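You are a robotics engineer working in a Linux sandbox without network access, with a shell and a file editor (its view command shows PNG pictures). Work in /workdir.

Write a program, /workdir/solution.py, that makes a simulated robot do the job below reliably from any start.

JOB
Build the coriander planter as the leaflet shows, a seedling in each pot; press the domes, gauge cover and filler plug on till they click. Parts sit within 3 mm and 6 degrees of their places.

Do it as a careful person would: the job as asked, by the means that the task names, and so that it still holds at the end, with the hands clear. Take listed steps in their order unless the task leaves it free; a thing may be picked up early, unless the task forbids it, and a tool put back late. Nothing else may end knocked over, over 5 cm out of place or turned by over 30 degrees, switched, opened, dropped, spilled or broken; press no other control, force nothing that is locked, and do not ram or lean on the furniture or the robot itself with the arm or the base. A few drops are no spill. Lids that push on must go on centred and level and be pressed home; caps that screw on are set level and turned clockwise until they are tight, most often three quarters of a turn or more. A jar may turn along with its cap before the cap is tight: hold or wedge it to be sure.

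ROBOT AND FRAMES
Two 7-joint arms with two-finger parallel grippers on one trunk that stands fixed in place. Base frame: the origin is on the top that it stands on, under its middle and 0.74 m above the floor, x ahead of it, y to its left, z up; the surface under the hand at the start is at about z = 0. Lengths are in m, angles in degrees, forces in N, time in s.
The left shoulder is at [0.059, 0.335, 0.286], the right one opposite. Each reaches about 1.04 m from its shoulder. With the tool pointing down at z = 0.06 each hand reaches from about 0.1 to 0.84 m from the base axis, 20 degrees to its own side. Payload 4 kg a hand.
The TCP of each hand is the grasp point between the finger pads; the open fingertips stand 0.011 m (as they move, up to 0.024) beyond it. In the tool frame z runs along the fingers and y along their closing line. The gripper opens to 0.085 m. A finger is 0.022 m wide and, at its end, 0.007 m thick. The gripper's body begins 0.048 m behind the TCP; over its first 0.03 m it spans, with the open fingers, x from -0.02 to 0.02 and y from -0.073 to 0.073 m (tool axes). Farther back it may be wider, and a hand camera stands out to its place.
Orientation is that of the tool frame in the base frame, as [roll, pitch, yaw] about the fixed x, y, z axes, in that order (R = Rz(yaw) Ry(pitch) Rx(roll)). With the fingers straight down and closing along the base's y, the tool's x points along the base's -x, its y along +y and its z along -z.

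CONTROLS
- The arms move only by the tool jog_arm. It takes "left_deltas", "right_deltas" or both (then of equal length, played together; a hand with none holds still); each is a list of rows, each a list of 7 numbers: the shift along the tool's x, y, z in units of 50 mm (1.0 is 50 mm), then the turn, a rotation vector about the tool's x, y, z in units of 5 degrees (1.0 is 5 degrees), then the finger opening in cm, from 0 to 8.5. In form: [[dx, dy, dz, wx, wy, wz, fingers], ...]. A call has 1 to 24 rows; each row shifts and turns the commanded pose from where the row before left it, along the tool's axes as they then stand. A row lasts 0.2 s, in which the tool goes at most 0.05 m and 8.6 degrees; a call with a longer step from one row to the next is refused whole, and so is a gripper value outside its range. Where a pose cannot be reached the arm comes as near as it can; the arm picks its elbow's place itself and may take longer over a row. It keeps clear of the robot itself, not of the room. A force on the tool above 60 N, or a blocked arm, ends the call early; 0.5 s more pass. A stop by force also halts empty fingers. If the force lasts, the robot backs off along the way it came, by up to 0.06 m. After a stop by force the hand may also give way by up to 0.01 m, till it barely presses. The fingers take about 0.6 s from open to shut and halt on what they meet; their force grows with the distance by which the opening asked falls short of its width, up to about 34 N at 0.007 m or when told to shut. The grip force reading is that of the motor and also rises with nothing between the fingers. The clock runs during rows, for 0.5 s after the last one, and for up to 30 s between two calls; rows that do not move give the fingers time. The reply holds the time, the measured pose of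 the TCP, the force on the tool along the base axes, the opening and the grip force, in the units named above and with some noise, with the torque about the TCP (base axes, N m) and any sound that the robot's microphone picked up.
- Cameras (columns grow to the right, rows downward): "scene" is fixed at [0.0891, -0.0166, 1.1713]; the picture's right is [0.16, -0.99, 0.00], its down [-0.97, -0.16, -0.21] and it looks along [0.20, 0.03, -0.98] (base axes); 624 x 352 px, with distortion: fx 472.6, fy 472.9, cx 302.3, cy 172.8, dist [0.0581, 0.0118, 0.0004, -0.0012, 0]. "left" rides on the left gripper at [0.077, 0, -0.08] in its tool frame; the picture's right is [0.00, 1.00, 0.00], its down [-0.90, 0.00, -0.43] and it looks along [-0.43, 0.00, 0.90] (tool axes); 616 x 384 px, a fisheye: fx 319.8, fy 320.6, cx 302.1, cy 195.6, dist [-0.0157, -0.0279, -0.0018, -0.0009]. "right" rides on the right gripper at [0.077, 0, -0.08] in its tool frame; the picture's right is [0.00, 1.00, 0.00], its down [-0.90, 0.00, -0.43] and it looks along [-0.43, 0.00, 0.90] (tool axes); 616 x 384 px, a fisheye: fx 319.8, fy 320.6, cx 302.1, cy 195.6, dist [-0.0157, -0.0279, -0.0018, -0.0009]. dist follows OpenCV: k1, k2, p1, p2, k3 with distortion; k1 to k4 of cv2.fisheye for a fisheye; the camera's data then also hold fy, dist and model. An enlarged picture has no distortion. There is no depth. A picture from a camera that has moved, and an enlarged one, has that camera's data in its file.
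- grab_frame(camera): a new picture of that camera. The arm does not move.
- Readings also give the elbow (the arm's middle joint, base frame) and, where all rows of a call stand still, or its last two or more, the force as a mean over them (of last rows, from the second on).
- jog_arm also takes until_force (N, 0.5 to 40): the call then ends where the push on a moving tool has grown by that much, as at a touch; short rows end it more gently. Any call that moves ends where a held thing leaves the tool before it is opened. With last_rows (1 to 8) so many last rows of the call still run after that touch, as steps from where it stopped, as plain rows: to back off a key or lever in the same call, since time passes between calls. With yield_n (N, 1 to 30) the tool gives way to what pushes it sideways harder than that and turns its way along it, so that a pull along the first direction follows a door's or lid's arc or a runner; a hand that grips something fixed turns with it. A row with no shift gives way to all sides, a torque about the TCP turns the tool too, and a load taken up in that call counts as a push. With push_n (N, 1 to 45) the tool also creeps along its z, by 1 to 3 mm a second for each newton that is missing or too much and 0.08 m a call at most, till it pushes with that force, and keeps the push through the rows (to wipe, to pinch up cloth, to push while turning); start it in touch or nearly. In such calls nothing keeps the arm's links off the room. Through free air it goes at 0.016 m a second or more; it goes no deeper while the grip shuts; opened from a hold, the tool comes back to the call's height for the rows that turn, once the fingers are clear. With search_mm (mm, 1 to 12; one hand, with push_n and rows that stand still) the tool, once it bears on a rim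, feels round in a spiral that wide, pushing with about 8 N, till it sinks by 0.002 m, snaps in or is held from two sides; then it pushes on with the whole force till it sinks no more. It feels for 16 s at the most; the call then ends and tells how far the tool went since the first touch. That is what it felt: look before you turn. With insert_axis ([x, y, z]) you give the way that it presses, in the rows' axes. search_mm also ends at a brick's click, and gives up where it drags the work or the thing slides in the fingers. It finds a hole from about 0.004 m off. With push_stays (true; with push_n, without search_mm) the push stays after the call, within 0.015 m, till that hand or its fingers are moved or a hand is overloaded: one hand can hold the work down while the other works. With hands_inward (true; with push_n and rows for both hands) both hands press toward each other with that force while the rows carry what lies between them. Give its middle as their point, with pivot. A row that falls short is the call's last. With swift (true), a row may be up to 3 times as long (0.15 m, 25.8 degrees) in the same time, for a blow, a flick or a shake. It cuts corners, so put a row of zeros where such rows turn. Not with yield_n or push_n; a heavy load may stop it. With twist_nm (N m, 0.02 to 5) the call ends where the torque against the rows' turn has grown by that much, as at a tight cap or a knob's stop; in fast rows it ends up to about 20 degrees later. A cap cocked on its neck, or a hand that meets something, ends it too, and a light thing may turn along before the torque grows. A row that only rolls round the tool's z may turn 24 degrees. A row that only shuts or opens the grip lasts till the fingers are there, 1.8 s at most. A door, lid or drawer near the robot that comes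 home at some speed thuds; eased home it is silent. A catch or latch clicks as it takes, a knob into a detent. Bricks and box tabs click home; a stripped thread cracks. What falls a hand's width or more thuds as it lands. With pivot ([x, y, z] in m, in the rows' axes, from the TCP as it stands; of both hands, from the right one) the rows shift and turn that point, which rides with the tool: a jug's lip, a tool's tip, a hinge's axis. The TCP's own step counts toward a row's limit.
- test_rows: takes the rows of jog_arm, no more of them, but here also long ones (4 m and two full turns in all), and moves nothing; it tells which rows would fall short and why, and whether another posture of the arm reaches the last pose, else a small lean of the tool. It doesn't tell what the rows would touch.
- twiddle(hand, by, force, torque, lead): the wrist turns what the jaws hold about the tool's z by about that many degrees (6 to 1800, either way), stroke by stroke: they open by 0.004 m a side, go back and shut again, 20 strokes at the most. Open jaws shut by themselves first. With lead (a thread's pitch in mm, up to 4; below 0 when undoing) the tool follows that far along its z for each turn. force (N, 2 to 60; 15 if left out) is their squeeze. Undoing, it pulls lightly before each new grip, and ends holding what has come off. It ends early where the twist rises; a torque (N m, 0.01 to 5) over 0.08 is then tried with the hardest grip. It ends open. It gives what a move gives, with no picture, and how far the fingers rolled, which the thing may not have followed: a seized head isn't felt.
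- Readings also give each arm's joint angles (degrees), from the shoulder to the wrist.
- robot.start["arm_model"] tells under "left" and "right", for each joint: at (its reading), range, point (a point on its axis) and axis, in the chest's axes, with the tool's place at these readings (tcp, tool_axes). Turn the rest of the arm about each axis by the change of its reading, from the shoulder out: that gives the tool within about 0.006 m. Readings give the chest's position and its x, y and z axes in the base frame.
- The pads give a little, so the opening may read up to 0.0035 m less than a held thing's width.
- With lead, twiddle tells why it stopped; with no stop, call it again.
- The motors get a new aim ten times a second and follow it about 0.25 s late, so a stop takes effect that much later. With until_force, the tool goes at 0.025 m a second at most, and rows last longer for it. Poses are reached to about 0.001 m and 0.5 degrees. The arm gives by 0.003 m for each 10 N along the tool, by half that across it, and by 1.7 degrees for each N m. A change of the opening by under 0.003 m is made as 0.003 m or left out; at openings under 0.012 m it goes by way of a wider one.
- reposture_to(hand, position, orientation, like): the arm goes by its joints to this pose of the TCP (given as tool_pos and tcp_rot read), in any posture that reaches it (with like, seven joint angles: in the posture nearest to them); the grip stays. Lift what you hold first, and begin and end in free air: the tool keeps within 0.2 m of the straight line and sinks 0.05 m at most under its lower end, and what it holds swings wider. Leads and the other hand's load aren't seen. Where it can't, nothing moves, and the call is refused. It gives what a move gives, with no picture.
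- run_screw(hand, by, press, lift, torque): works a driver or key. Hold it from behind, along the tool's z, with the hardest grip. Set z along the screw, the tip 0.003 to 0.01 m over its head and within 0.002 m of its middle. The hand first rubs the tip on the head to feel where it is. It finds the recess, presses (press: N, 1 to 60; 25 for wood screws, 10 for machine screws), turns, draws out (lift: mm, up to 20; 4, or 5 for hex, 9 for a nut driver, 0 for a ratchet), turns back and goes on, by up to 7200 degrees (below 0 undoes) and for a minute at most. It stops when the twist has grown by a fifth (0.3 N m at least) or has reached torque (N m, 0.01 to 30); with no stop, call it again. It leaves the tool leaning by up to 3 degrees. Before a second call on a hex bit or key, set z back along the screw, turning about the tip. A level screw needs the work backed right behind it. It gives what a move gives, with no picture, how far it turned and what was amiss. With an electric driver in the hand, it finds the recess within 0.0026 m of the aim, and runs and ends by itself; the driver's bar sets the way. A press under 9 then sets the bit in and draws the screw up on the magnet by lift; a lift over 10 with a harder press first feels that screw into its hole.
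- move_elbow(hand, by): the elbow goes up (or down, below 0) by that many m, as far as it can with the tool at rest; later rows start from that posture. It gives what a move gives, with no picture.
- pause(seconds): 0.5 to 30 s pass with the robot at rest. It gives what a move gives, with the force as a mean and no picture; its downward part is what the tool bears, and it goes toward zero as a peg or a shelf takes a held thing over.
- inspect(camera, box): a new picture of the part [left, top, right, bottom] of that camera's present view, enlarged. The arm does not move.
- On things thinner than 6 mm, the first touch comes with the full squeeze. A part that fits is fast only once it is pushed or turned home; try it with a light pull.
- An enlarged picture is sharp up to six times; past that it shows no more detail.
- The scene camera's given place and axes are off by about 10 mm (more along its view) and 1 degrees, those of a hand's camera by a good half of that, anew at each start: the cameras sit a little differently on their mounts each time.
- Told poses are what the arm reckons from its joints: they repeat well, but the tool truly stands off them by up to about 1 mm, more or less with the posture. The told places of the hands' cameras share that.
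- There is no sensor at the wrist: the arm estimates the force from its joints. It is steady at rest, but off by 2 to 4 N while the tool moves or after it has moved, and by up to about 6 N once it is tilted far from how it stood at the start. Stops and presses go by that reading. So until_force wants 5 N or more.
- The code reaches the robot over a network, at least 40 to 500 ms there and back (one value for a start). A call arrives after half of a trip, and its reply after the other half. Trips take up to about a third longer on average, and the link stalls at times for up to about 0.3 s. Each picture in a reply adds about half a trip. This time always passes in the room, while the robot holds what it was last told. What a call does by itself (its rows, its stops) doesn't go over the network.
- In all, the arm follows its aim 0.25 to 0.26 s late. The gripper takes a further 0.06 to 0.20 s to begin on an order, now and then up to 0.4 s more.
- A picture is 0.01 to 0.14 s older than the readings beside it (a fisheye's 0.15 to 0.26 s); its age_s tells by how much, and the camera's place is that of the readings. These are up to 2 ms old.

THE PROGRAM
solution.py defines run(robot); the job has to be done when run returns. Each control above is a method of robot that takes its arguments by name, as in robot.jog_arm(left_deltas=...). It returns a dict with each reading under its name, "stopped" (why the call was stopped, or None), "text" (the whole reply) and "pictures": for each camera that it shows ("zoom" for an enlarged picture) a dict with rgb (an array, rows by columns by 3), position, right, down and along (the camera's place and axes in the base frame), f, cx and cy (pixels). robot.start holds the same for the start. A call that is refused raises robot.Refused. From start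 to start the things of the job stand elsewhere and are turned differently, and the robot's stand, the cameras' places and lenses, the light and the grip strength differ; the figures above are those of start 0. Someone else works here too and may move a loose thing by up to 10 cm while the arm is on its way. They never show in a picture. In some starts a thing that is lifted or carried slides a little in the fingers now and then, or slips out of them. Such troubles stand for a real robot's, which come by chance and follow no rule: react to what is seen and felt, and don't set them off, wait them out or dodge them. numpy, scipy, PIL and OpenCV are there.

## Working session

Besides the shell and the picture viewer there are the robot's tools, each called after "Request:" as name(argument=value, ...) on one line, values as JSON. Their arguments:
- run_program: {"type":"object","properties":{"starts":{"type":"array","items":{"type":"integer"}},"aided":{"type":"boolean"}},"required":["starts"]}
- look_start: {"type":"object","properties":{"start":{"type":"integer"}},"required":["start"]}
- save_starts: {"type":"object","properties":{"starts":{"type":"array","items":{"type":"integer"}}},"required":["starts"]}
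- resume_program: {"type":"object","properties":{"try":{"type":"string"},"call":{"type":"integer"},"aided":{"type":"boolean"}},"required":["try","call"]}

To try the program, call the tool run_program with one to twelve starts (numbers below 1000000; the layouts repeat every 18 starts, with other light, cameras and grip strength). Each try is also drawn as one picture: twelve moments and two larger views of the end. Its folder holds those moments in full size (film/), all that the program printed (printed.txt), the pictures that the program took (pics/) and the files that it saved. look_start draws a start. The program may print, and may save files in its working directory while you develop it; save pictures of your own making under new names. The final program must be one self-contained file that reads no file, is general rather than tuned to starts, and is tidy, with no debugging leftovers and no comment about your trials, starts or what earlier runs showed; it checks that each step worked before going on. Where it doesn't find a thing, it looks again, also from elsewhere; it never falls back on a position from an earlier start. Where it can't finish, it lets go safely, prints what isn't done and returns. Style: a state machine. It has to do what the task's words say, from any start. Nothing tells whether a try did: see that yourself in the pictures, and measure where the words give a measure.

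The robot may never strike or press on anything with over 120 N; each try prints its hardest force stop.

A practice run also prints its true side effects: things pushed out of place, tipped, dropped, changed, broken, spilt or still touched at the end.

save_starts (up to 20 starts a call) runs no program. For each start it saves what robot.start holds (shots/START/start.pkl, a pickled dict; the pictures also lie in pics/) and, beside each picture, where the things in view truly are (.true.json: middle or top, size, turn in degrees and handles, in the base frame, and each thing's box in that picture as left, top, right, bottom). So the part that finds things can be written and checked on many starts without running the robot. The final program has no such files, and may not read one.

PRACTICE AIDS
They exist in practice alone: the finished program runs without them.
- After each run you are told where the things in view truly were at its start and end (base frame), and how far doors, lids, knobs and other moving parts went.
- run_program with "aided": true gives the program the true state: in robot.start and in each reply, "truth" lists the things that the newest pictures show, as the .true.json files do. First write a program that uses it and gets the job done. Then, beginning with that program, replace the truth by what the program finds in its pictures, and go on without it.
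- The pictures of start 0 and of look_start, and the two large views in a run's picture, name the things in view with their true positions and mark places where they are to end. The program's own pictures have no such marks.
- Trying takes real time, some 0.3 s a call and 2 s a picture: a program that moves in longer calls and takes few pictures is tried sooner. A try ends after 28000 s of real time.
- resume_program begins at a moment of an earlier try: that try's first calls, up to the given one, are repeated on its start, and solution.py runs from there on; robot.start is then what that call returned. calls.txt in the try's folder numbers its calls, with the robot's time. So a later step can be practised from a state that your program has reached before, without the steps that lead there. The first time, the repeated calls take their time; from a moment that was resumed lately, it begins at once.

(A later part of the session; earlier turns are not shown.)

```bash
cd /workdir && cat src/e_vision.py src/e_x_find.py
```

```text
# ---------------------------------------------------------------- seeing

# For each colour: weights of log red, green and blue, scaled so that a clear edge against the surroundings makes a step of 1.
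CUES = {"orange": (2.5, -2, -0.5), "red": (1.5, -1.5, 0), "green": (-1.2, 2.4, -1.2), "blue": (0, -2.4, 2.4), "teal": (-2, 1, 1),
        "brown": (2.5, -3, -0.5), "black": (-0.7, -0.7, -0.7), "white": (0.8, 0.8, 0.8), "milky": (4, -8, 10), "grey": (5, -8, 3), "": (0, 0, 0)}


def camera_pose(picture):
    axes = np.stack([picture["right"], picture["down"], picture["along"]], 1)
    return Pose(np.array(picture["position"], float), Rotation.from_matrix(axes).as_matrix())


def sample(image, uv):
    return cv2.remap(image, np.ascontiguousarray(uv, np.float32), None, cv2.INTER_LINEAR)


class View:
    """An enlarged picture of a hand's camera, with the solids that stood in its way."""

    def __init__(self, picture, arm, blockers):
        self.arm, self.blockers = arm, blockers
        self.told, self.f = camera_pose(picture), picture["f"]
        self.centre = np.array([picture["cx"], picture["cy"]], np.float32)
        self.image = cv2.GaussianBlur(picture["rgb"].astype(np.float32), (0, 0), 0.8) + 10
        self.size = np.array(self.image.shape[1::-1])

    @property
    def camera(self):
        return self.told.nudged(self.arm.correction)

    def pixels(self, local):
        return local[..., :2] * (self.f / np.maximum(local[..., 2:], 0.01)) + self.centre

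    def project(self, points):
        return self.pixels(self.camera.local(points))

    def frames(self, points, border=0):
        uv = self.project(points)
        return ((uv > border) & (uv < self.size - 1 - border)).all(-1)

    def normals(self, points, tangents):
        along = unit(self.project(points + tangents * MM) - self.project(points))
        return np.stack([along[:, 1], -along[:, 0]], 1)

    def free_ground(self, solids, height=0.035, step=8):
        """A mask of where the picture shows the level plane at that height."""
        camera = self.camera
        uv = np.stack(np.meshgrid(*[(np.arange(n // step) + 0.5) * step for n in self.size]), -1)
        rays = np.dstack([(uv - self.centre) / self.f, np.ones(uv.shape[:2])]) @ camera.R.T
        ground = camera.p + rays * ((height - camera.p[2]) / np.minimum(rays[..., 2:], -0.05))
        free = ~hidden(self.blockers + solids, ground.reshape(-1, 3), camera.p).reshape(uv.shape[:2])
        return cv2.resize(np.float32(free), tuple(self.size))

    def cue(self, colour, blur):
        return cv2.GaussianBlur(np.log(self.image) @ np.float32(CUES[colour]), (0, 0), blur)

    def stands_out(self, colour, free, layers, reach):
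        """Which points of a grid lie, in any of its layers, within reach of a small patch of the colour."""
        scale = self.f / self.camera.p[2]
        patches = cv2.morphologyEx(self.cue(colour, 0.003 * scale), cv2.MORPH_TOPHAT, np.ones((int(0.08 * scale),) * 2))
        patches = cv2.dilate(patches * free, np.ones((int(2 * reach * scale),) * 2))
        return np.max([sample(patches, self.project(layer)) for layer in layers], 0) > 0.6

    def slopes(self, colour, blur, free):
        """Where the colour's cue falls off, each edge as a vector no longer than 1; and where the view is free."""
        slope = np.dstack(np.gradient(self.cue(colour, blur))[::-1]) * np.float32(-2.5 * blur)
        slope /= np.sqrt((slope ** 2).sum(-1, keepdims=True) + 0.3)
        return np.dstack([slope * free[..., None], free])


def outline(kind, eye, count):
    """About so many points of the outline that an eye sees, their tangents and their pieces' numbers, in the kind's frame.

    Points with more of the same colour beside them get the number -1."""
    view = frame_about(unit(UP * kind.height / 2 - eye))

    def flat(points):
        seen = (points - eye) @ view
        return 1000 * seen[:, :2] / np.maximum(seen[:, 2:], 0.01)

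    loops = []
    for piece in kind.pieces:
        order = cv2.convexHull(np.float32(flat(piece.points)), returnPoints=False)[:, 0]
        loops.append(piece.points[np.append(order, order[0])[::-1 if piece.opening else 1]])
    runs = [np.append(0, np.cumsum(np.linalg.norm(np.diff(loop, axis=0), axis=1))) for loop in loops]
    spacing = sum(run[-1] for run in runs) / count
    found = []
    for i, (piece, loop, run) in enumerate(zip(kind.pieces, loops, runs)):
        n = int(max(run[-1] / spacing, count / 20, 4))
        at = (np.arange(n) + 0.5) * run[-1] / n
        j = np.searchsorted(run, at) - 1
        tangents = unit(loop[j + 1] - loop[j])
        points = loop[j] + tangents * (at - run[j])[:, None]
        number = np.full(n, i)
        for other, border in zip(kind.pieces, loops):
            if kind.round and other is not piece and not (piece.opening or other.opening) and piece.colour in (other.colour, "milky"):
                beside, border = flat(points + unit(np.cross(tangents, points - eye)) * MM), flat(border)
                a, b = np.diff(border, axis=0), beside[:, None] - border[:-1]
                number[(a[:, 0] * b[..., 1] > a[:, 1] * b[..., 0]).all(1)] = -1
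        keep = piece.side * (np.cross(tangents, UP) * (eye - points)).sum(1) >= 0
        found.append((points[keep], tangents[keep], number[keep]))
    points, tangents, pieces = map(np.concatenate, zip(*found))
    keep = ~hidden(kind.opaque, points, eye)
    return points[keep], tangents[keep], pieces[keep]


@dataclass
class Edges:
    """The edges that a view shows near a thing's outline."""
    view: View
    points: np.ndarray
    normals: np.ndarray
    found: np.ndarray
    offset: np.ndarray
    strength: np.ndarray
    in_place: np.ndarray
    colour: np.ndarray
    pieces: np.ndarray
    scale: float


def find_edges(view, thing, window, solids, count=120):
    """Looks across the thing's outline, this far to both sides, for the clearest edge."""
    eye = view.camera.p
    points, tangents, pieces = outline(thing.kind, thing.pose.local(eye), count)
    placed = thing.pose.apply(points)
    scale = view.f / np.linalg.norm(thing.middle - eye)
    reach = max(window * scale, 3.0)
    keep = view.frames(placed, reach / 2 + 3) & ~hidden(view.blockers + solids, placed + 1.5 * MM * unit(eye - placed), eye)
    if keep.sum() < 8:
        return None
    uv, normals = view.project(placed[keep]), view.normals(placed[keep], tangents[keep] @ thing.pose.R.T)
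    step = max(reach / 14, 0.5)
    across = np.arange(-int(reach / step) - 2, int(reach / step) + 3) * step
    lines = uv[:, None] + across[:, None] * normals[:, None]
    aside = normals[:, None, ::-1] * (1, -1) * np.clip(0.0007 * scale, 1.2, 2.5)
    values = np.mean([sample(view.image, np.clip(lines + k * aside, 0, view.size - 1)) for k in range(-2, 3)], 0)
    drop = (values[:, :-4] - values[:, 4:]) / values.mean(1, keepdims=True)
    cues = np.array([CUES[piece.colour] for piece in thing.kind.pieces] + [CUES[""]])[pieces[keep]]
    signed = (drop * cues[:, None]).sum(-1)
    plain = np.linalg.norm(drop, axis=-1)
    across = across[2:-2]
    merit = plain * (1 + np.tanh(4 * signed) * 0.6) * np.exp(-0.5 * (across / reach) ** 2)
    rows, best = np.arange(len(uv)), np.clip(merit.argmax(1), 1, len(across) - 2)
    a, b, c = (plain[rows, best + k] for k in (-1, 0, 1))
    offset = across[best] + step * np.clip(0.5 * (a - c) / np.minimum(a - 2 * b + c, -1e-6), -1, 1)
    colour = np.where(cues.any(1), signed[rows, best], np.nan)
    return Edges(view, points[keep], normals, uv + offset[:, None] * normals, offset, b, plain[:, np.abs(across) < 0.8].max(1), colour, pieces[keep], scale)


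@dataclass
class Guess:
    """A thing's pose, with how far it may be off: three shifts (mm) and three turns (degrees) along a frame's axes."""
    thing: Thing
    frame: Pose
    spread: tuple

    def moved(self, step):
        return self.frame.nudged(step) @ self.frame.inverse() @ self.thing.pose


def refine(guesses, views, windows, solids=(), calibrating=None):
    """Moves the guesses onto the edges in the views, through ever narrower windows (mm); may also correct an arm's camera."""
    spread = np.array([guess.spread for guess in guesses] + [(8, 8, 8, 1, 1, 1)] * bool(calibrating)) * np.repeat([MM, np.pi / 180], 3)
    free, x = np.flatnonzero(spread), np.zeros(spread.shape)
    if calibrating:
        x[-1] = calibrating.correction

    def misses(x):
        poses = [guess.moved(step) for guess, step in zip(guesses, x)]
        cameras = {view: view.told.nudged(x[-1]) for view in views} if calibrating else fixed
        return np.concatenate([((e.view.pixels(cameras[e.view].local(poses[i].apply(e.points))) - e.found) * e.normals).sum(1) for i, e in seen])

    fixed = {view: view.camera for view in views}
    for window in windows:
        seen = [(i, find_edges(view, Thing(guess.thing.kind, guess.moved(x[i])), window * MM, list(solids)))
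                for i, guess in enumerate(guesses) for view in views]
        seen = [(i, e) for i, e in seen if e]
        if not seen:
            break
        width = np.concatenate([np.full(len(e.offset), max(window * MM * e.scale / 5, 0.6)) for _, e in seen])
        trust = np.concatenate([np.minimum(e.strength / 0.08, 1) ** 2 for _, e in seen]) / width ** 2 / 8
        miss = misses(x)
        J = np.stack([misses(x + 1e-5 * (np.arange(x.size) == k).reshape(x.shape)) - miss for k in free], 1) / 1e-5
        prior, change = 1 / spread.flat[free] ** 2, np.zeros(len(free))
        for soft in (4, 2, 1, 1, 1):
            weight = trust / (1 + ((miss + J @ change) / (width * soft)) ** 2) ** 2
            change = -np.linalg.solve((J.T * weight) @ J + np.diag(prior), (J.T * weight) @ miss + prior * x.flat[free])
        x.flat[free] += change
        if calibrating:
            calibrating.correction = x[-1].copy()
    return [replace(guess.thing, pose=guess.moved(step)) for guess, step in zip(guesses, x)]


def support(thing, views, solids=(), contrast=0.0):
    """The share of the thing's outline that the views show, colour by colour, and how many views' worth of it lay open.

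    The share is cut where the colour falls off by less than the given contrast across the outline.
    Of a faint thing both the clear wall and the bold ring have to show."""
    seen = [e for e in (find_edges(view, thing, 3 * MM, list(solids)) for view in views) if e]
    if not seen:
        return 0.0, 0.0
    hits = np.concatenate([(np.abs(e.offset) < max(0.7 * MM * e.scale, 1.2)) * np.clip(e.strength / 0.03 - 0.5, 0, 1)
                           * np.where(np.isnan(e.colour), 1, np.clip(0.25 + e.colour * 4, 0, 1)) for e in seen])
    pieces, steps, in_place = (np.concatenate(one) for one in zip(*[(e.pieces, e.colour, e.in_place) for e in seen]))
    colours = np.array([piece.colour for piece in thing.kind.pieces])[pieces]
    groups = {colour: (colours == colour) & (pieces >= 0) for colour in set(colours[pieces >= 0])}
    if thing.kind.faint:
        bold = np.clip(in_place / 0.1 - 0.5, 0, 1) * (1 + hits) / 2
        wall, ring = hits[groups.get("milky", [])], bold[groups.get("white", [])]
        return np.sqrt(wall.sum() / (len(wall) + 2) * ring.sum() / (len(ring) + 2)), len(hits) / 100
    weights = [min(group.sum(), 25 * len(seen)) for group in groups.values()]
    share = sum(w * hits[group].mean() for w, group in zip(weights, groups.values())) / (sum(weights) + 2)
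    if contrast and not np.isnan(steps).all():
        share *= np.clip(np.nanmedian(steps) / contrast, 0.55, 1)
    return share, len(hits) / 100


def search(kind, views, spots, step, groups, count):
    """For each group of bearings the likeliest poses of a kind over a grid of spots; views come with their masks of free ground."""
    bearings = sum(groups, [])
    colours = np.array([piece.colour for piece in kind.pieces] + [""])
    coloured = kind.round and not kind.faint
    likely = np.full(spots.shape[:2], not coloured)
    for view, free in views if coloured else []:
        layers = [spots + UP * min(kind.height * 0.8, 0.09), spots + UP * 0.015]
        likely |= view.stands_out(colours[colours != ""][-1], free, layers, 0.026 if kind in (COVER, FLOAT) else 0.008)
    likely &= spots[..., 2] >= 0
    cells = np.argwhere(likely)
    tiles = cells // max(20, int(0.1 / step)) @ (1000, 1)
    total, seen = np.zeros((2, len(cells), len(bearings)), np.float32)
    for view, free in views:
        camera = view.camera
        slopes = {colour: view.slopes(colour, 0.55 * step * view.f / camera.p[2], free) for colour in set(colours) - {""}}
        shown = view.frames(spots[likely], -30)
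        for tile in np.unique(tiles[shown]):
            chosen = np.flatnonzero(shown & (tiles == tile))
            places = spots[tuple(cells[chosen].T)]
            middle, local = places.mean(0), np.float32(camera.local(places))
            outlines = [rough_outline(posed(kind, middle + UP * height, R), camera.p) for R, height in bearings]
            points, tangents, pieces = map(np.concatenate, zip(*outlines))
            owners = np.repeat(np.eye(len(bearings), dtype=np.float32), [len(one[0]) for one in outlines], 0)
            for colour, image in slopes.items():
                own = colours[pieces] == colour
                if own.any():
                    normals = np.float32(view.normals(points[own], tangents[own]))
                    values = sample(image, view.pixels(local[:, None] + np.float32((points[own] - middle) @ camera.R)))
                    total[chosen] += (values[..., 0] * normals[:, 0] + values[..., 1] * normals[:, 1]) @ owners[own]
                    seen[chosen] += values[..., 2] @ owners[own]
    found = []
    scores = np.split(total / (np.maximum(seen, 40) + 10), np.cumsum([len(group) for group in groups]), 1)
    for group, score in zip(groups, scores):
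        best = np.zeros(likely.shape, np.float32)
        best[likely] = score.max(1)
        around = cv2.dilate(best, np.ones((max(7, round(0.033 / step)),) * 2))
        peaks = np.flatnonzero(((best >= around) & (best > min(0.2, 45 * step)))[likely])
        peaks = peaks[np.argsort(-best[likely][peaks])][:count]
        found += [posed(kind, spots[tuple(cells[i])] + UP * group[k][1], group[k][0]) for i, k in zip(peaks, score[peaks].argmax(1))]
    return found


def grid(low, high, step, ground):
    spots = np.stack(np.meshgrid(*[np.arange(a, b, step) for a, b in zip(low[:2], high[:2])], [0.0], indexing="ij"), -1)[:, :, 0]
    spots[..., 2] = ground(spots)
    return spots


def posed(kind, middle, R):
    return Thing(kind, Pose(middle - R[:, 2] * kind.height / 2, R))


def upended(thing):
    return posed(thing.kind, thing.middle, thing.pose.R @ turn(EY, 180))


@lru_cache(maxsize=None)
def stock_outline(kind, slope, remove, round_about):
    eye = turn(UP, round_about) @ turn(EY, slope) @ UP * 1.3 ** remove + UP * kind.height / 2
    return outline(kind, eye, 120 if not kind.round else 48 + 16 * (len(kind.pieces) - 1))


def rough_outline(thing, eye):
    """The outline in the base frame, taken from a stock of outlines for similar views."""
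    kind, pose = thing.kind, thing.pose
    x, y, z = pose.local(eye) - UP * kind.height / 2
    slope, about = np.degrees(np.arctan2(np.hypot(x, y), z)), np.degrees(np.arctan2(y, x))
    remove = round(np.log(np.sqrt(x * x + y * y + z * z)) / np.log(1.3))
    if kind.round:
        pose, about = Pose(pose.p, pose.R @ turn(UP, about)), 0
    points, tangents, pieces = stock_outline(kind, round(slope / 6) * 6, remove, round(about / 30) * 30)
    return pose.apply(points), tangents @ pose.R.T, pieces


# ---------------------------------------------------------------- finding things

LIKELY, SURE = 0.41, 0.62
CLEAR = {TANK: 0.3, DECK: 0.5}
MISTAKABLE_TURNS = {PLUG: range(0, 360, 45), POT: range(0, 360, 45), DOME: (0, 15, 165, 180, 195, 345), COVER: (0, 180)}


def bearings_of(kind):
    """The ways in which a part may rest: standing, and lying."""
    pitch, height = LYING[kind]
    return [[(np.eye(3), kind.height / 2)] + [(turn(EY, 180), kind.height / 2)] * (kind in FLAT_TOPPED),
            [(turn(UP, a) @ turn(EY, pitch), height) for a in range(0, 180 if kind is WICK else 360, 10 if kind.faint else 15)]]


def is_lying(thing):
    return bool(abs(thing.pose.axis[2]) < 0.8)


def air_under(thing, ground):
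    skin = thing.pose.apply(thing.kind.skin)
    return (skin[:, 2] - ground(skin)).min()


def resting(thing, ground):
    """The part set down on the ground under it, as a guess."""
    kind, axis = thing.kind, thing.pose.axis
    if thing.perched:
        return Guess(thing, thing.pose, (3, 3, 5, 6, 6, 0))
    if not kind.round:
        return Guess(thing, thing.pose, (20, 20, 0.7, 0.2, 0.2, 5))
    if is_lying(thing):
        if np.ptp(ground(thing.pose.apply(kind.skin))) > MM:
            tipped = [posed(kind, thing.middle, R @ thing.pose.R) for R in turn(unit(np.cross(UP, axis)), np.arange(-20, 21, 2.0))]
            thing = max(tipped, key=lambda one: air_under(one, ground))
        over, spread = air_under(thing, ground) + (kind is not WICK) * MM, (20, 20, 3, 0, 8, 30)
    else:
        thing, spread = posed(kind, thing.middle, np.eye(3) if axis[2] > 0 else turn(EY, 180)), (20, 20, 0.7, 0.3, 0.3, 0)
        over = thing.middle[2] - kind.height / 2 - ground(thing.middle[None])[0]
    thing = Thing(kind, thing.pose.shifted(-UP * over))
    return Guess(thing, Pose(thing.middle, turn(UP, heading_of(axis))), spread)


def fit_resting(thing, views, ground, solids):
    """The part fitted to the views, with the belief that they give."""
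    views = [view for view in views if view.frames(thing.middle, -20)]
    solids, fits = near(solids, thing.middle, 0.15), []
    at_edge = thing.kind.round and np.ptp([ground(thing.points(), inset) for inset in (0.006, -0.006)]) > MM
    for inset in (0.003, -0.003) if at_edge else (0,):
        fit = thing
        for windows in ((8, 5), (3, 2, 1.5)):
            fit, = refine([resting(fit, partial(ground, inset=inset))], views, windows, solids)
        share, amount = support(fit, views, solids, 0.42)
        usual = fit.pose.axis[2] > (0.8 if fit.kind is PLUG else -0.8)
        fits.append(replace(fit, belief=share * min(1.0, 0.4 + amount) * (1.0 if usual else 0.88)))
    return likeliest(fits)


def likeliest(things):
    return max(things, key=lambda thing: thing.belief)


def look_alikes(guess):
    """Other ways of resting that look much like the guess."""
    kind, pitch, towards = guess.kind, LYING[guess.kind][0], heading_of(guess.pose.axis)
    lying = [turn(UP, towards + by) @ turn(EY, pitch) for by in MISTAKABLE_TURNS.get(kind, (0,))]
    upright = [R for R, _ in bearings_of(kind)[0]]
    ways = lying + upright if kind is PLUG else lying if is_lying(guess) else upright
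    return [posed(kind, guess.middle, R) for R in ways if angle_between(R[:, 2], guess.pose.axis) > 4]


def identify(guess, views, ground, solids):
    """The part fitted to the views in the way of resting that suits them best."""
    fit = fit_resting(guess, views, ground, solids)
    others = look_alikes(guess) if guess.kind.round and 0.15 < fit.belief < 0.85 else []
    return likeliest([fit] + [fit_resting(other, views, ground, solids) for other in others])


def near(solids, point, distance):
    return [solid for solid in solids if solid.distance(point[None])[0] < distance]


def overlap(thing, solids):
    """Whether the part would reach well into any of the solids."""
    core = thing.middle + (thing.pose.apply(thing.kind.skin) - thing.middle) * 0.5
    return clearance(solids, np.c_[core, np.zeros(len(core))]) < 0


def in_plain_view(thing, views, solids):
    points = thing.points()
    return any((view.frames(points, 5) & ~hidden(view.blockers + solids, points + 0.02 * unit(view.camera.p - points), view.camera.p)).mean() > 0.85
               for view in views)


def take_stock(scene, views, low, high, aimed_at=()):
    """Brings the list of loose parts up to date between two corners, from views of that area."""
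    doubted = [part for part in scene.loose if part.kind.round and ((part.middle[:2] > low) & (part.middle[:2] < high)).all()
               and (part in aimed_at or in_plain_view(part, views, scene.standing([part])))]
    found = [identify(part, views, scene.ground, scene.solids([part])) for part in doubted]
    scene.loose = [part for part in scene.loose if part not in doubted]
    solids, taken = scene.solids(), scene.standing(holders=False)
    masked = [(view, view.free_ground(taken)) for view in views]
    barred = {kind: [bounds(scene.leaflet)] + [bounds(scene.seats[0].part)] * (kind is not WICK) for kind in LYING}
    for kind in LYING:
        if scene.wanted(kind):
            step = 0.003 if kind.faint else 0.005
            spots = grid(low, high, step, scene.ground)
            probes = np.insert(spots + 0.014 * UP, 3, 0.005, -1)[:, :, None]
            spots[clearance(taken + barred[kind], probes) < 0, 2] = -1
            guesses = search(kind, masked, spots, step, bearings_of(kind), 2 + min(2 * scene.wanted(kind), len(views)))
            found += [identify(guess, views, scene.ground, solids) for guess in guesses]
    for part in found:
        part.belief -= 0.12 * sum(other.kind is part.kind and np.linalg.norm(other.middle - part.middle) < 0.015 for other in scene.mirages)
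    for part in sorted(found, key=lambda part: -part.belief):
        missing = sum(other.kind is part.kind for other in scene.loose) < scene.wanted(part.kind)
        if part.belief > (LIKELY if missing else SURE) and (part.perched or not overlap(part, taken + barred[part.kind])):
            scene.loose.append(part)
            taken = taken + part.solids()


def find_perched(seat, views, scene):
    """The part that has stopped part way in the seat, or None."""
    leans = [np.eye(3)] + [turn(heading(towards), 15) for towards in range(0, 360, 60)]
    guesses = [Thing(seat.kind, seat.pose(above) @ Pose(np.zeros(3), lean), perched=True)
               for above in np.arange(0, seat.entry + 4, 8) for lean in leans]
    best = likeliest(fit_resting(guess, views, scene.ground, scene.standing()) for guess in guesses)
    return best if best.belief > LIKELY + 0.05 else None


def is_planted(pot, view):
    """Whether the view shows something in the pot's mouth, which is much darker than its rim when empty."""
    mouth, rim = (pot.pose.apply(points) for points in (np.vstack([circle(0, 0, 58, r, 12) for r in (4, 8, 12)]), circle(0, 0, 51, 21.5)))
    shown = view.frames(mouth, 3) & ~hidden(view.blockers, mouth, view.camera.p)
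    inside, around = (np.median(sample(view.image, view.project(points)[None]).max(-1)) for points in (mouth, rim))
    return shown.mean() > 0.8 and inside > 0.72 * around


def find_fixture(kind, views, middle, reach, height, solids=(), yaws=range(0, 360, 6)):
    """The likeliest few rough poses of the board, the leaflet, the tank or the deck, from a search round a point."""
    masked = [(view, view.free_ground(list(solids))) for view in views]
    bearings = [(turn(UP, yaw), kind.height / 2) for yaw in yaws]
    found = search(kind, masked, grid(middle[:2] - reach, middle[:2] + reach, 0.01, lambda spots: height), 0.01, [bearings], 3)
    if not found:
        raise Setback(f"the {kind.name} is not in view")
    return found


def level_guess(thing, spread=20):
    return Guess(thing, thing.pose, (spread, spread, 0.05, 0.03, 0.03, spread / 4))


def best_fit(kind, poses, views, solids=()):
    """The tank or the deck, fitted from the best of the poses; as shading inside a rim misleads, fits are begun all round each."""
    rough = [refine([level_guess(Thing(kind, pose))], views, (20, 12, 7, 4), solids)[0].pose for pose in poses]
    starts = poses[:1] + [pose.nudged(np.array([x, y, 0, 0, 0, 0]) * MM) for pose in rough for x in (0, 3, -3) for y in (0, 3, -3)]
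    fits = [refine([level_guess(Thing(kind, pose), 5)], views, (2.5, 1.5, 1.5), solids)[0] for pose in starts]
    return likeliest(replace(fit, belief=support(fit, views, solids)[0]) for fit in fits)


def right_way_round(thing, views):
    """The tank or the deck as it is, or end for end about its own middle or that of its stations."""
    ways = [Pose(2 * about * MM * EX, turn(UP, 180)) for about in (0, np.mean(STATIONS))]
    return best_fit(thing.kind, [thing.pose] + [thing.pose @ way for way in ways], views)


def find_again(thing, views, solids, strictness=1.0):
    """The tank or the deck fitted to the views, also if it has been moved."""
    yaws = heading_of(thing.pose.R[:, 0]) + np.arange(-60, 61, 5)
    moved = find_fixture(thing.kind, views, thing.middle, 0.14, thing.pose.p[2], solids, yaws)
    fit = best_fit(thing.kind, [one.pose for one in [thing] + moved], views, solids)
    if fit.belief < CLEAR[thing.kind] * strictness:
        raise Setback(f"the {thing.kind.name} is not seen clearly")
    return fit


def calibrate(arm, views, fixtures):
    """Finds how the hand's camera sits, and the fixtures' poses with it."""
    for windows in ((20, 12, 7, 4, 2), (12, 7, 4, 2, 1.5), (4, 2, 1.5, 1.5)):
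        fixtures = refine([level_guess(fixture) for fixture in fixtures], views, windows, calibrating=arm)
        fixtures = [right_way_round(fixture, views) for fixture in fixtures]
    if any(fixture.belief < CLEAR[fixture.kind] for fixture in fixtures):
        arm.correction = np.zeros(6)
        raise Setback("the tank and the deck are not seen clearly")
    return fixtures


def bounds(thing):
    """A box round the whole of a thing."""
    points = np.vstack([piece.points for piece in thing.kind.pieces])
    return box(*np.stack([points.min(0), points.max(0)], 1) / MM).moved(thing.pose)


def find_board(views, fixtures):
    """The board under the tank and the deck."""
    solids = [bounds(fixture).grown(0.012) for fixture in fixtures]
    board = find_fixture(BOARD, views, np.mean([fixture.middle for fixture in fixtures], 0), 0.11, 0, solids, range(-6, 7, 2))[0]
    return refine([level_guess(board)], views, (15, 8, 4, 2), solids)[0]


def find_leaflet(views, board):
    """The leaflet, which leans on its stand beyond the board."""
    leaflet = find_fixture(LEAFLET, views, board.pose.apply(0.2 * EX), 0.15, 0, yaws=range(-12, 13, 3))[0]
    return refine([level_guess(leaflet)], views, (15, 8, 4, 2))[0]
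```

```bash
cd /workdir && cat x_debug.py fake.py plan_test.py ld.py rp.py lg.sh ed.py; ls runs
```

```text
# ---- debugging hooks
import time, pickle, traceback, sys as _sys
_LOG = open('log.txt', 'w')
_T0 = time.process_time(); _N = [0]; _J = []
def log(*a):
    j = _J[0] if _J else None
    print(f"[{max(x.reply['time_s'] for x in j.arms) if j else 0:6.1f} c{_N[0]} cpu{time.process_time()-_T0:.0f}]", *a, file=_LOG, flush=True)
def mm(v): return np.round(np.asarray(v)*1000, 1).tolist()
def desc(t): return f"{t.kind.name}@{np.round(t.middle*1000).astype(int).tolist()} ax{np.round(t.pose.axis,2).tolist()} b{t.belief:.2f}"
class _Robot:
    def __init__(s, r): s.r = r; s.start = r.start; s.Refused = r.Refused; s.pics = []
    def __getattr__(s, name):
        def call(**kw):
            _N[0] += 1
            try: rep = getattr(s.r, name)(**kw)
            except s.Refused as e:
                _N[0] -= 1; log('REFUSED', name, str(e)[:500], {k: np.round(v, 3).tolist() for k, v in kw.items() if k in ('like', 'position', 'orientation')}, [a.q.tolist() for a in _J[0].arms]); raise
            opts = {k: v for k, v in kw.items() if not k.endswith('deltas') and k not in ('like','position','orientation','box','camera')}
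            h = 'left' if 'left_deltas' in kw else 'right' if 'right_deltas' in kw else kw.get('hand')
            if name == 'inspect': s.pics.append(_N[0])
            extra = [l for l in rep['text'].split('\n') if not l.startswith(('head pan', 'hardest press', 'stops so far', 'left_', 'right_', 'time_s', 'chest', 'Picture', 'pictures', 'left joints', 'right joints'))] if name != 'inspect' else ''
            extra = [l.replace('the force on the tool changed by as much as was asked', 'touch').split('; the commanded pose')[0] for l in extra]
            if h and h+'_tool_pos' in rep and (opts or rep['stopped'] or extra or np.linalg.norm(rep[h+'_contact_force']) > 7 or _STATE[0] in ('INSERT', 'PRESS')):
                log('   ', name, opts, mm(rep[h+'_tool_pos']), 'F', rep[h+'_contact_force'], 'gap', rep[h+'_finger_gap'], ' | '.join(extra)[:400])
            elif name == 'test_rows' and 'fall short' in rep['text']: log('   ', rep['text'][:300])
            return rep
        return call
def overlay(view, things, name, solids=()):
    im = np.clip((view.image[:, :, ::-1]-10)*max(1, 110/view.image.mean()), 0, 255).astype(np.uint8).copy()
    for k, t in enumerate(things):
        P = t.pose.apply(outline(t.kind, t.pose.local(view.camera.p), 100 if t.kind.round else 300)[0])
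        for u, v in view.project(P[~hidden(view.blockers+list(solids), P, view.camera.p)]):
            if abs(u) < 3000 and abs(v) < 3000: cv2.circle(im, (int(u*8), int(v*8)), 7, [(0,0,255),(255,0,255),(0,255,255)][k%3], -1, cv2.LINE_AA, 3)
    cv2.imwrite(f'o{_N[0]:03d}_{name}.jpg', im, [cv2.IMWRITE_JPEG_QUALITY, 88])
def _wrap(cls, name, after=None, before=None):
    f = getattr(cls, name)
    def g(self, *a, **k):
        if before: before(self, *a)
        try: r = f(self, *a, **k)
        except Setback as e:
            if name in [s.name.lower() for s in State] and not hasattr(e, 'told'): log('SETBACK', name, e); e.told = 1
            raise
        if after: after(self, r, *a)
        return r
    setattr(cls, name, g)
_STATE = ['']
for _s in State:
    if hasattr(Job, _s.name.lower()): _wrap(Job, _s.name.lower(), before=lambda j, n=_s.name: _STATE.__setitem__(0, n) or log(n, j.arm.hand, (desc(j.part) if n in ('APPROACH','REACH') else '')))
def _scene(j): return dict(leaflet=(j.scene.leaflet.pose.p, j.scene.leaflet.pose.R), board=(j.scene.board.pose.p, j.scene.board.pose.R), fitted=[(s.part.pose.p, s.part.pose.R) if s.part else None for s in j.scene.seats],
    loose=[(t.kind.name, t.pose.p, t.pose.R, t.belief) for t in j.scene.loose], cor={a.hand: a.correction for a in j.arms}, q={a.hand: a.q for a in j.arms})
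def _dump(j): pickle.dump(_scene(j), open(f'scene{_N[0]:03d}.pkl', 'wb'))
_wrap(Job, 'survey', lambda j, r: (_dump(j), log('\n  '.join(desc(t) for t in [j.scene.board, j.scene.leaflet, j.scene.seats[0].part]+sorted(j.scene.loose, key=lambda t: t.kind.name)), [(mm(a.correction[:3]), np.degrees(a.correction[3:]).round(2).tolist()) for a in j.arms])))
_wrap(Job, 'look_round', lambda j, r, *a: overlay(j.views[0], [t for t in j.scene.loose if j.views[0].frames(t.middle)], 'look'))
_wrap(Job, 'grasp', lambda j, r: j.arm.load and log('    held', desc(j.part), 'gap', mm(j.arm.gap), 'w', mm(j.arm.hold.width), 'open', mm(j.arm.hold.opening), f'cost {j.arm.hold.cost:.1f} tilt {angle_between(j.arm.pose.axis,-UP):.0f} slant {angle_between(j.arm.load.pose.axis,-UP):.0f}', 'foot', mm(j.arm.load.pose.p), 'ax', j.arm.load.pose.axis.round(3)))
_SUP = []
_support = support
def support(t, views, solids=(), contrast=0):
    r = _support(t, views, solids, contrast); _SUP.append((t, r)); del _SUP[:-70]; return r
def _inhand(a, r, v, *x):
    j = _J[0]; n = 1 if a.load.belief > SURE and _SUP[-1][1][0] == a.load.belief else len(x[1] if len(x)>1 else SLIDES)
    log('    in hand foot', mm(a.load.pose.p), 'ax', a.load.pose.axis.round(3), f'b{a.load.belief:.2f}', ' '.join(f'{s[1][0]*100:.0f}' for s in _SUP[-n:][:5]) if n > 1 else '')
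    overlay(v, [a.held()]+([j.seat.host.part] if j.seat and j.seat.host.part else []), 'hand')
_wrap(Arm, 'measure_load', _inhand)
_wrap(Job, 'aim', lambda j, r, *a: log('    aim', desc(j.part), f'all {_SUP[-1][0].belief:.2f} close {_SUP[-1][1][0]:.2f}/{_SUP[-1][1][1]:.1f}', '' if r else 'REPLAN'))
_wrap(Job, 'locate_seat', lambda j, r, *a: log('    seat', mm(j.seat.pose().p), f'yaw {heading_of(j.scene.carrier().pose.R[:,0]):.2f} b{r:.2f}'))
_wrap(Arm, 'let_go', before=lambda a, *x: log('    let go', mm(a.held().pose.p), 'rel seat', mm(_J[0].seat.pose().local(a.held().pose.p)), 'clicked' if a.clicked else ''))
def _home(j, r, seat, views):
    t, b = _SUP[-1]; log('    check', t.kind.name, mm(seat.pose().local(t.pose.p)), f'tilt {angle_between(t.pose.axis,UP):.1f} b{b[0]:.2f}/{b[1]:.1f}', 'ok' if r else 'BAD')
    overlay(views[0], [t], 'check')
_wrap(Job, 'is_home', _home)
_wrap(Job, 'try_again', before=lambda j, t: log('AGAIN', t, f'{j.height():.1f}'))
_follow = Arm.follow
def _fol(a, poses):
    if poses: q = a.chain.follow(a.q, poses)[0][-1]
    try: _follow(a, poses)
    finally:
        if poses:
            e0, e1 = a.chain.forward(q)[3][3], a.chain.forward(a.q)[3][3]
            room = clearance(a.scene.walls(), a.link_balls(a.q), 0.3)
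            if np.linalg.norm(e0-e1) > 0.02 or room < 0.012: log('    elbow off', mm(e1-e0), 'room', mm(room), a.q.tolist())
Arm.follow = _fol
_META = []
def _snap(a, v, *x):
    _META.append(dict(call=_N[0], hand=a.hand, pose=(a.pose.p, a.pose.R), gap=a.gap, q={b.hand: b.q for b in (a, a.other)}, cor=a.correction.copy(), state=_STATE[0],
        load=a.load and (a.load.kind.name, a.load.pose.p, a.load.pose.R), scene=a.scene.board and _scene(_J[0]), seat=_J[0].seat and a.scene.seats.index(_J[0].seat)))
    pickle.dump(_META, open('views.pkl', 'wb'))
_wrap(Arm, 'snap', _snap)
MOST_SETBACKS, MOST_SWEEPS = 20, 2
_wrap(Arm, 'fingers', lambda a, r, o: o == 0 and log('    shut', mm(a.gap), a.reply[a.hand+'_gripper_force']))
def run(robot):
    pickle.dump(dict(robot.start), open('start.pkl', 'wb'))
    j = Job(_Robot(robot)); _J.append(j)
    try: j.run()
    except Exception: log(traceback.format_exc()); print(traceback.format_exc()[-600:])
    log('END setbacks', j.setbacks)
"""Kinematic stand-in for the robot."""
import pickle, numpy as np
from S import *
class Fake:
    class Refused(Exception): pass
    def __init__(s, start):
        s.start = pickle.load(open(f'/workdir/shots/{start}/start.pkl','rb')) if isinstance(start,int) else start
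        s.ch = {h: Chain(s.start,h) for h in HANDS}; s.q = {h: np.array(s.start[h+'_joint angles']) for h in HANDS}
        s.gap = {h: 0.085 for h in HANDS}; s.t = 0; s.n = 0; s.nrep = 0
    def reply(s):
        r = dict(stopped=None, text='', time_s=round(s.t,1))
        for h in HANDS:
            P = s.ch[h].pose(s.q[h])
            r.update({h+'_joint angles': s.q[h].round(1), h+'_tool_pos': P.p, h+'_tcp_rot': Rotation.from_matrix(P.R).as_euler('xyz',degrees=True), h+'_finger_gap': s.gap[h], h+'_contact_force':[0,0,0]})
        return r
    def jog_arm(s, left_deltas=None, right_deltas=None, **kw):
        h = 'left' if left_deltas else 'right'; rows = left_deltas or right_deltas
        P = s.ch[h].pose(s.q[h]); assert len(rows) <= 24
        for r in rows:
            r = np.array(r); assert np.linalg.norm(r[:3]) <= 1 and np.linalg.norm(r[3:6])*5 <= 8.6, r
            P = P.nudged([*(r[:3]*0.05), *np.radians(r[3:6]*5)]); s.q[h] = s.ch[h].settle(s.q[h], P.p, P.R)[0]; s.gap[h] = r[6]/100
        s.t += 0.2*len(rows)+0.7; s.n += 1
        return s.reply()
    def reposture_to(s, hand, position, orientation, like):
        s.t += max(3, np.abs(s.q[hand]-like).max()/20); s.q[hand] = np.array(like); s.nrep += 1
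        return s.reply()
    def inspect(s, camera, box): return dict(pictures=dict(zoom={}))
    def test_rows(s, **kw): return dict(text='every row is in reach')
"""Planning-only test: kinematic robot, perfect vision, scene from a pickle."""
import sys, time, pickle, glob, numpy as np, S, fake
from S import *
KINDS={k.name:k for k in list(LYING)+[DECK]}
def leaflet(d): return Thing(LEAFLET,Pose(*d['leaflet']) if 'leaflet' in d else Pose(*d['board'])@Pose(np.array([0.195,0.005,0]),np.eye(3)))
class FV:
    def __init__(s,arm): s.blockers=[]; s.camera=arm.camera()
    def frames(s,*a): return True
def loose(j,d):
    L=[Thing(KINDS[n],Pose(p,R),0.9) for n,p,R,b in d['loose']]
    return [t for t in L if t.kind in (WICK,DECK) or not overlap(t,[bounds(j.scene.seats[0].part)]+j.scene.leaflet.solids())]
def test(layout, verbose=False):
    f=f'scenes/{layout}.pkl' if layout.isdigit() else sorted(glob.glob(f'runs/{layout}/scene*.pkl'))[0]
    d=pickle.load(open(f,'rb')); robot=fake.Fake(int(layout) if layout.isdigit() else pickle.load(open(f'runs/{layout}/start.pkl','rb'))); j=Job(robot); log=[]
    S.take_stock=lambda *a:None; Arm.snap=lambda a,*x:FV(a)
    S.fit_resting=lambda t,*a:Thing(t.kind,t.pose,0.9); S.find_again=lambda t,*a:t; S.calibrate=lambda a,v,f:f
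    S.refine=lambda gs,*a,**k:[replace(g.thing) for g in gs]; S.support=lambda *a:(0.9,1)
    fixt={BOARD:Thing(BOARD,Pose(*d['board'])),TANK:Thing(TANK,Pose(*d['fitted'][0])),DECK:[Thing(DECK,Pose(p,R)) for n,p,R,b in d['loose'] if n=='deck'][0]}
    S.find_fixture=lambda kind,*a: [fixt[kind]]; S.find_board=lambda *a: fixt[BOARD]; S.find_leaflet=lambda *a: leaflet(d)
    survey=j.survey
    def sv():
        r=survey(); j.scene.loose=loose(j,d); return r
    j.survey=sv
    jog=robot.jog_arm
    def jog2(**kw):
        r=jog(**kw)
        for a in j.arms:
            if robot.gap[a.hand]<0.009:
                P=a.chain.pose(robot.q[a.hand]); w=a.hold.width if a.load else min([j.arm.hold],key=lambda h:apart(h.tool,P)[0]*500+apart(h.tool,P)[1]).width
                r[a.hand+'_finger_gap']=w
        r['heard']='click'
        if kw.get('until_force')==6 and j.seat.aim<0 and j.arm.load:
            a=j.arm; P=a.tool_for(j.seat.pose()); robot.q[a.hand]=a.chain.settle(robot.q[a.hand],P.p,P.R)[0]; g=r[a.hand+'_finger_gap']; r=robot.reply(); r[a.hand+'_finger_gap']=g; r['stopped']='touch'
        return r
    robot.jog_arm=jog2
    rep=robot.reposture_to
    def rep2(**kw):
        r=rep(**kw)
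        for a in j.arms:
            if a.load: r[a.hand+'_finger_gap']=a.hold.width
        return r
    robot.reposture_to=rep2
    g=j.grasp
    def g2():
        r=g()
        if j.arm.load: log.append(f"{j.part.kind.name[:2]}{j.arm.hand[0].upper()}{'' if r is State.CARRY else '~'}{j.arm.hold.cost:.1f}")
        return r
    j.grasp=g2
    def search():
        print('  missing', j.seat.kind.name); j.seat.part=Thing(j.seat.kind,j.seat.pose()); return State.CHOOSE
    j.search=search
    S.MOST_SETBACKS=8
    t=time.time(); j.run()
    print(f'layout {layout}: robot {robot.t:.0f}s calls {robot.n} rep {robot.nrep} cpu {time.time()-t:.0f}s setbacks {j.setbacks} |',' '.join(log), flush=True)
    return j
if __name__=='__main__':
    for l in sys.argv[1:]: test(l)
"""Loads the zoom pictures of a run as views."""
import json, glob, pickle, os, time, cv2, numpy as np
from S import *
import fake
from mont import mont
def load_run(run, hands=None, upto=None, calls=None):
    n = int(run.split('start')[1]); robot = fake.Fake(n % 18)
    job = Job(robot); arms = {a.hand: a for a in job.arms}
    meta = pickle.load(open(f'runs/{run}/views.pkl','rb')) if os.path.exists(f'runs/{run}/views.pkl') else None
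    views = []
    for i, f in enumerate(sorted(glob.glob(f'runs/{run}/pics/*zoom.json'),key=lambda f:int(os.path.basename(f).split('_')[0]))[:upto]):
        if calls is not None and meta[i]['call'] not in calls: continue
        d = json.load(open(f)); d['rgb'] = cv2.imread(f[:-4]+'png')[:, :, ::-1]
        if meta:
            if i >= len(meta): break
            m = meta[i]
            for h in HANDS: arms[h].q = m['q'][h]; arms[h].pose = arms[h].chain.pose(m['q'][h])
            a = arms[m['hand']]; a.pose = Pose(*m['pose']); gap = m['gap']
            extra = [s.grown(0.008) for s in a.links()[:3] + a.other.body()]
        else:
            a = arms[hands(i)]; a.pose = camera_pose(d) @ a.mount.inverse(); gap = 0.085; extra = []; m = {}
        v = View(d, a, [s.moved(a.pose).grown(0.002) for s in finger_solids(gap)] + extra); v.rgb = d['rgb']; v.meta = m; v.file = f
        views.append(v)
    return job, arms, views
from ov import draw
"""Restores a job on the kinematic robot from a snap of a run."""
import pickle, numpy as np, S, fake
from S import *
KINDS={k.name:k for k in list(LYING)+[DECK]}
def restore(run, call):
    n=int(run.split('start')[1]); start=pickle.load(open(f'runs/{run}/start.pkl','rb')); robot=fake.Fake(start); j=Job(robot)
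    m=[m for m in pickle.load(open(f'runs/{run}/views.pkl','rb')) if m['call']<=call][-1]; d=m['scene']
    j.scene.board=Thing(BOARD,Pose(*d['board']))
    j.scene.leaflet=Thing(LEAFLET,Pose(*d['leaflet']) if 'leaflet' in d else Pose(*d['board'])@Pose(np.array([0.195,0.005,0]),np.eye(3)))
    for s,f in zip(j.scene.seats,d['fitted']): s.part=f and Thing(s.kind,Pose(*f))
    j.scene.loose=[Thing(KINDS[k],Pose(p,R),b) for k,p,R,b in d['loose']]
    for a in j.arms: robot.q[a.hand]=np.array(m['q'][a.hand]); a.correction=d['cor'][a.hand]
    robot.gap[m['hand']]=m['gap']
    for a in j.arms: a.read(robot.reply())
    j.arm=j.arms[HANDS.index(m['hand'])]; j.seat=j.scene.seats[m['seat']]
    return j,robot,m
#!/bin/bash
# lg.sh run from to
awk -v a=${2:-0} -v b=${3:-9999} '{ if (match($0,/ c[0-9]+ cpu/)) c=substr($0,RSTART+2,RLENGTH-6)+0; if (c>=a && c<=b) print }' runs/$1/log.txt | sed -E 's/^\[ *[0-9.]+ (c[0-9]+) cpu[0-9]+\]/\1/; s/jog_arm //; s/\(right hand\)|\(left hand\)//; s/  +/ /g' | cut -c1-${W:-200}
def sub(p, *pairs):
    s=open(p).read()
    for a,b in pairs:
        assert a in s, (p,a)
        s=s.replace(a,b)
    open(p,'w').write(s)
002_start1
003_start5
004_start5
005_start5
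006_start5
007_start5
008_start0
008_start1
008_start2
008_start3
008_start4
008_start5
009_start10
009_start11
009_start12
009_start13
009_start14
009_start15
009_start16
009_start17
009_start6
009_start7
009_start8
009_start9
010_start21
010_start25
011_start18
011_start21
011_start25
012_start18
012_start19
012_start21
012_start22
012_start24
012_start25
013_start18
013_start19
013_start21
013_start22
013_start24
013_start25
014_start18
014_start19
014_start21
014_start22
014_start24
014_start25
015_start21
016_start21
017_start22
018_start22
019_start36
019_start37
019_start39
019_start40
019_start42
019_start43
020_start55
020_start57
020_start58
020_start60
020_start61
020_start63
020_start64
020_start65
021_start56
021_start59
021_start62
021_start66
021_start67
021_start68
021_start69
021_start70
021_start71
021_start75
021_start82
022_start100
022_start74
022_start77
022_start78
022_start80
022_start83
022_start84
022_start85
022_start86
022_start87
022_start88
022_start89
```

```bash
cd /workdir && grep -n "leant" runs/022*/log.txt | cut -c1-330; grep -c "elbow off" runs/022*/log.txt; grep "elbow off" runs/022_start77/log.txt | cut -c1-200 | head -30
```

```text
runs/022_start100/log.txt:640:[1567.3 c699 cpu425]     jog_arm {'until_force': 7} [392.8, -265.4, 73.4] F [1.3, 0.0, 4.8] gap 0.0499 the right upper arm leant on something, up to 42 N
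runs/022_start100/log.txt:641:[1570.3 c700 cpu425]     jog_arm {'until_force': 5} [393.7, -265.2, 67.6] F [2.2, -2.8, 4.3] gap 0.0499 the right upper arm leant on something, up to 88 N | stopped in row 11 (right hand): the arm was blocked (upper arm on something outside)
runs/022_start100/log.txt:643:[1573.1 c701 cpu425]     jog_arm {} [393.8, -265.4, 67.3] F [2.4, -2.5, 4.0] gap 0.0624 the right upper arm leant on something, up to 31 N
runs/022_start100/log.txt:644:[1574.6 c702 cpu425]     jog_arm {} [392.7, -268.1, 73.4] F [-0.6, -0.7, 3.1] gap 0.0624 the right upper arm leant on something, up to 57 N | stopped in row 3 (right hand): the arm was blocked (upper arm on something outside)
runs/022_start100/log.txt:648:[1578.2 c704 cpu425]     jog_arm {} [396.5, -289.3, 89.5] F [0.2, -0.4, 1.9] gap 0.0745 the right upper arm leant on something, up to 56 N | stopped in row 4 (right hand): the arm was blocked
runs/022_start74/log.txt:87:[ 268.0 c106 cpu187]     jog_arm {} [492.9, -469.6, 80.1] F [-0.1, 0.6, 0.8] gap 0.0231 the right forearm leant on something, up to 45 N | stopped in row 5 (right hand): the arm was blocked
runs/022_start74/log.txt:91:[ 270.9 c108 cpu187]     jog_arm {} [482.6, -461.4, 98.7] F [0.3, 0.5, 0.2] gap 0.0353 the right forearm leant on something, up to 47 N | stopped in row 4 (right hand): the arm was blocked (forearm on something outside)
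runs/022_start77/log.txt:567:[1409.0 c619 cpu385]     reposture_to {'hand': 'right'} [591.9, -310.3, 258.2] F [0.9, 0.5, 0.3] gap 0.0524 the right upper arm leant on something, up to 59 N | stopped (right hand): the arm was blocked (upper arm on something outside)
runs/022_start77/log.txt:570:[1412.9 c620 cpu385]     jog_arm {} [591.0, -309.1, 271.2] F [0.7, 0.6, -1.1] gap 0.0524 the right upper arm leant on something, up to 60 N | stopped in row 1 (right hand): the arm was blocked (upper arm on something outside)
runs/022_start77/log.txt:572:[1414.2 c621 cpu385]     jog_arm {} [448.4, 15.3, 114.6] F [-1.4, -0.4, 0.3] gap 0.0524 the right upper arm leant on something, up to 8 N
runs/022_start77/log.txt:578:[1426.1 c626 cpu386]     jog_arm {} [429.2, -28.9, 88.3] F [-0.2, -0.4, 0.5] gap 0.0632 the right upper arm leant on something, up to 60 N | stopped in row 6 (right hand): the arm was blocked (upper arm on something outside)
runs/022_start77/log.txt:582:[1430.0 c628 cpu386]     jog_arm {} [415.8, -42.2, 96.5] F [-0.2, -1.0, 1.1] gap 0.0751 the right upper arm leant on something, up to 63 N | stopped in row 4 (right hand): the arm was blocked (upper arm on something outside)
runs/022_start88/log.txt:608:[1325.5 c657 cpu348]     jog_arm {'until_force': 5} [451.6, -60.9, 64.5] F [-2.3, -0.3, -1.3] gap 0.0524 the right upper arm leant on something, up to 9 N | stopped in row 12 (right hand): touch
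runs/022_start88/log.txt:610:[1329.7 c659 cpu348]     jog_arm {} [447.3, -65.3, 71.8] F [-3.0, -0.3, -2.5] gap 0.0641 the right upper arm leant on something, up to 53 N | stopped in row 3 (right hand): the arm was blocked (upper arm on something outside)
runs/022_start88/log.txt:614:[1332.0 c661 cpu348]     jog_arm {} [440.9, -68.3, 77.1] F [-3.1, 0.0, -2.5] gap 0.0759 the right upper arm leant on something, up to 62 N | stopped in row 3 (right hand): the arm was blocked (upper arm on something outside)
runs/022_start88/log.txt:617:[1333.2 c662 cpu349]     jog_arm {} [455.7, -113.3, 209.8] F [-2.0, 0.0, -0.3] gap 0.0848 the right upper arm leant on something, up to 12 N
runs/022_start100/log.txt:21
runs/022_start74/log.txt:7
runs/022_start77/log.txt:14
runs/022_start78/log.txt:12
runs/022_start80/log.txt:8
runs/022_start83/log.txt:8
runs/022_start84/log.txt:17
runs/022_start85/log.txt:9
runs/022_start86/log.txt:13
runs/022_start87/log.txt:13
runs/022_start88/log.txt:11
runs/022_start89/log.txt:10
[ 183.6 c61 cpu160]     elbow off [13.7, 15.1, -6.0] room 300.0 [-30.5, 19.2, -72.0, 128.0, 16.4, 39.1, 18.9]
[ 195.9 c65 cpu163]     elbow off [-34.3, -2.0, -8.0] room 300.0 [-71.0, -31.7, -150.4, 100.1, 28.6, 34.9, -99.0]
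[ 200.9 c67 cpu164]     elbow off [-25.7, -10.6, -9.8] room 252.6 [-96.7, -51.7, -147.5, 46.6, -14.3, 85.5, -70.5]
[ 346.2 c131 cpu202]     elbow off [-23.1, -6.2, -1.2] room 300.0 [85.5, 28.2, 14.5, 115.4, -9.8, 37.2, -64.5]
[ 598.5 c251 cpu243]     elbow off [-9.8, 24.1, -6.7] room 223.4 [-53.5, -16.3, -72.4, 131.0, 2.7, 61.8, -151.1]
[ 695.0 c295 cpu265]     elbow off [-8.3, 56.6, -20.6] room 137.3 [-149.6, -47.7, -142.4, 97.4, -3.9, 67.8, 47.0]
[ 731.2 c311 cpu268]     elbow off [3.2, 32.3, -12.8] room 100.1 [-154.9, -38.0, -140.3, 82.6, -5.0, 62.1, -38.1]
[1062.0 c458 cpu328]     elbow off [-4.6, 22.1, -5.2] room 216.5 [141.0, -34.1, 147.7, 111.5, 35.5, 53.7, 25.4]
[1078.0 c465 cpu330]     elbow off [-51.0, 10.2, -29.3] room 300.0 [75.7, -62.5, 140.8, 113.4, -12.4, 57.9, 139.4]
[1378.9 c605 cpu380]     elbow off [-3.7, 22.1, -4.3] room 42.9 [21.2, 51.9, 16.7, 74.6, -9.2, 88.2, 9.6]
[1418.2 c621 cpu385]     elbow off [4.1, -19.4, -14.5] room 60.3 [159.3, -58.6, 138.5, 126.7, 68.9, -29.8, 11.2]
[1428.7 c626 cpu386]     elbow off [21.1, 39.6, 5.5] room -10.3 [150.1, -69.6, 142.4, 128.3, 82.1, -36.3, 16.1]
[1599.1 c698 cpu405]     elbow off [5.6, 15.5, -12.4] room 112.6 [38.9, 42.7, 68.4, 93.0, 118.9, -68.2, -64.8]
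[1879.4 c819 cpu436]     elbow off [-8.9, 35.3, -5.7] room 233.9 [29.1, 41.8, 21.4, 123.7, -6.9, 61.6, 15.1]
```

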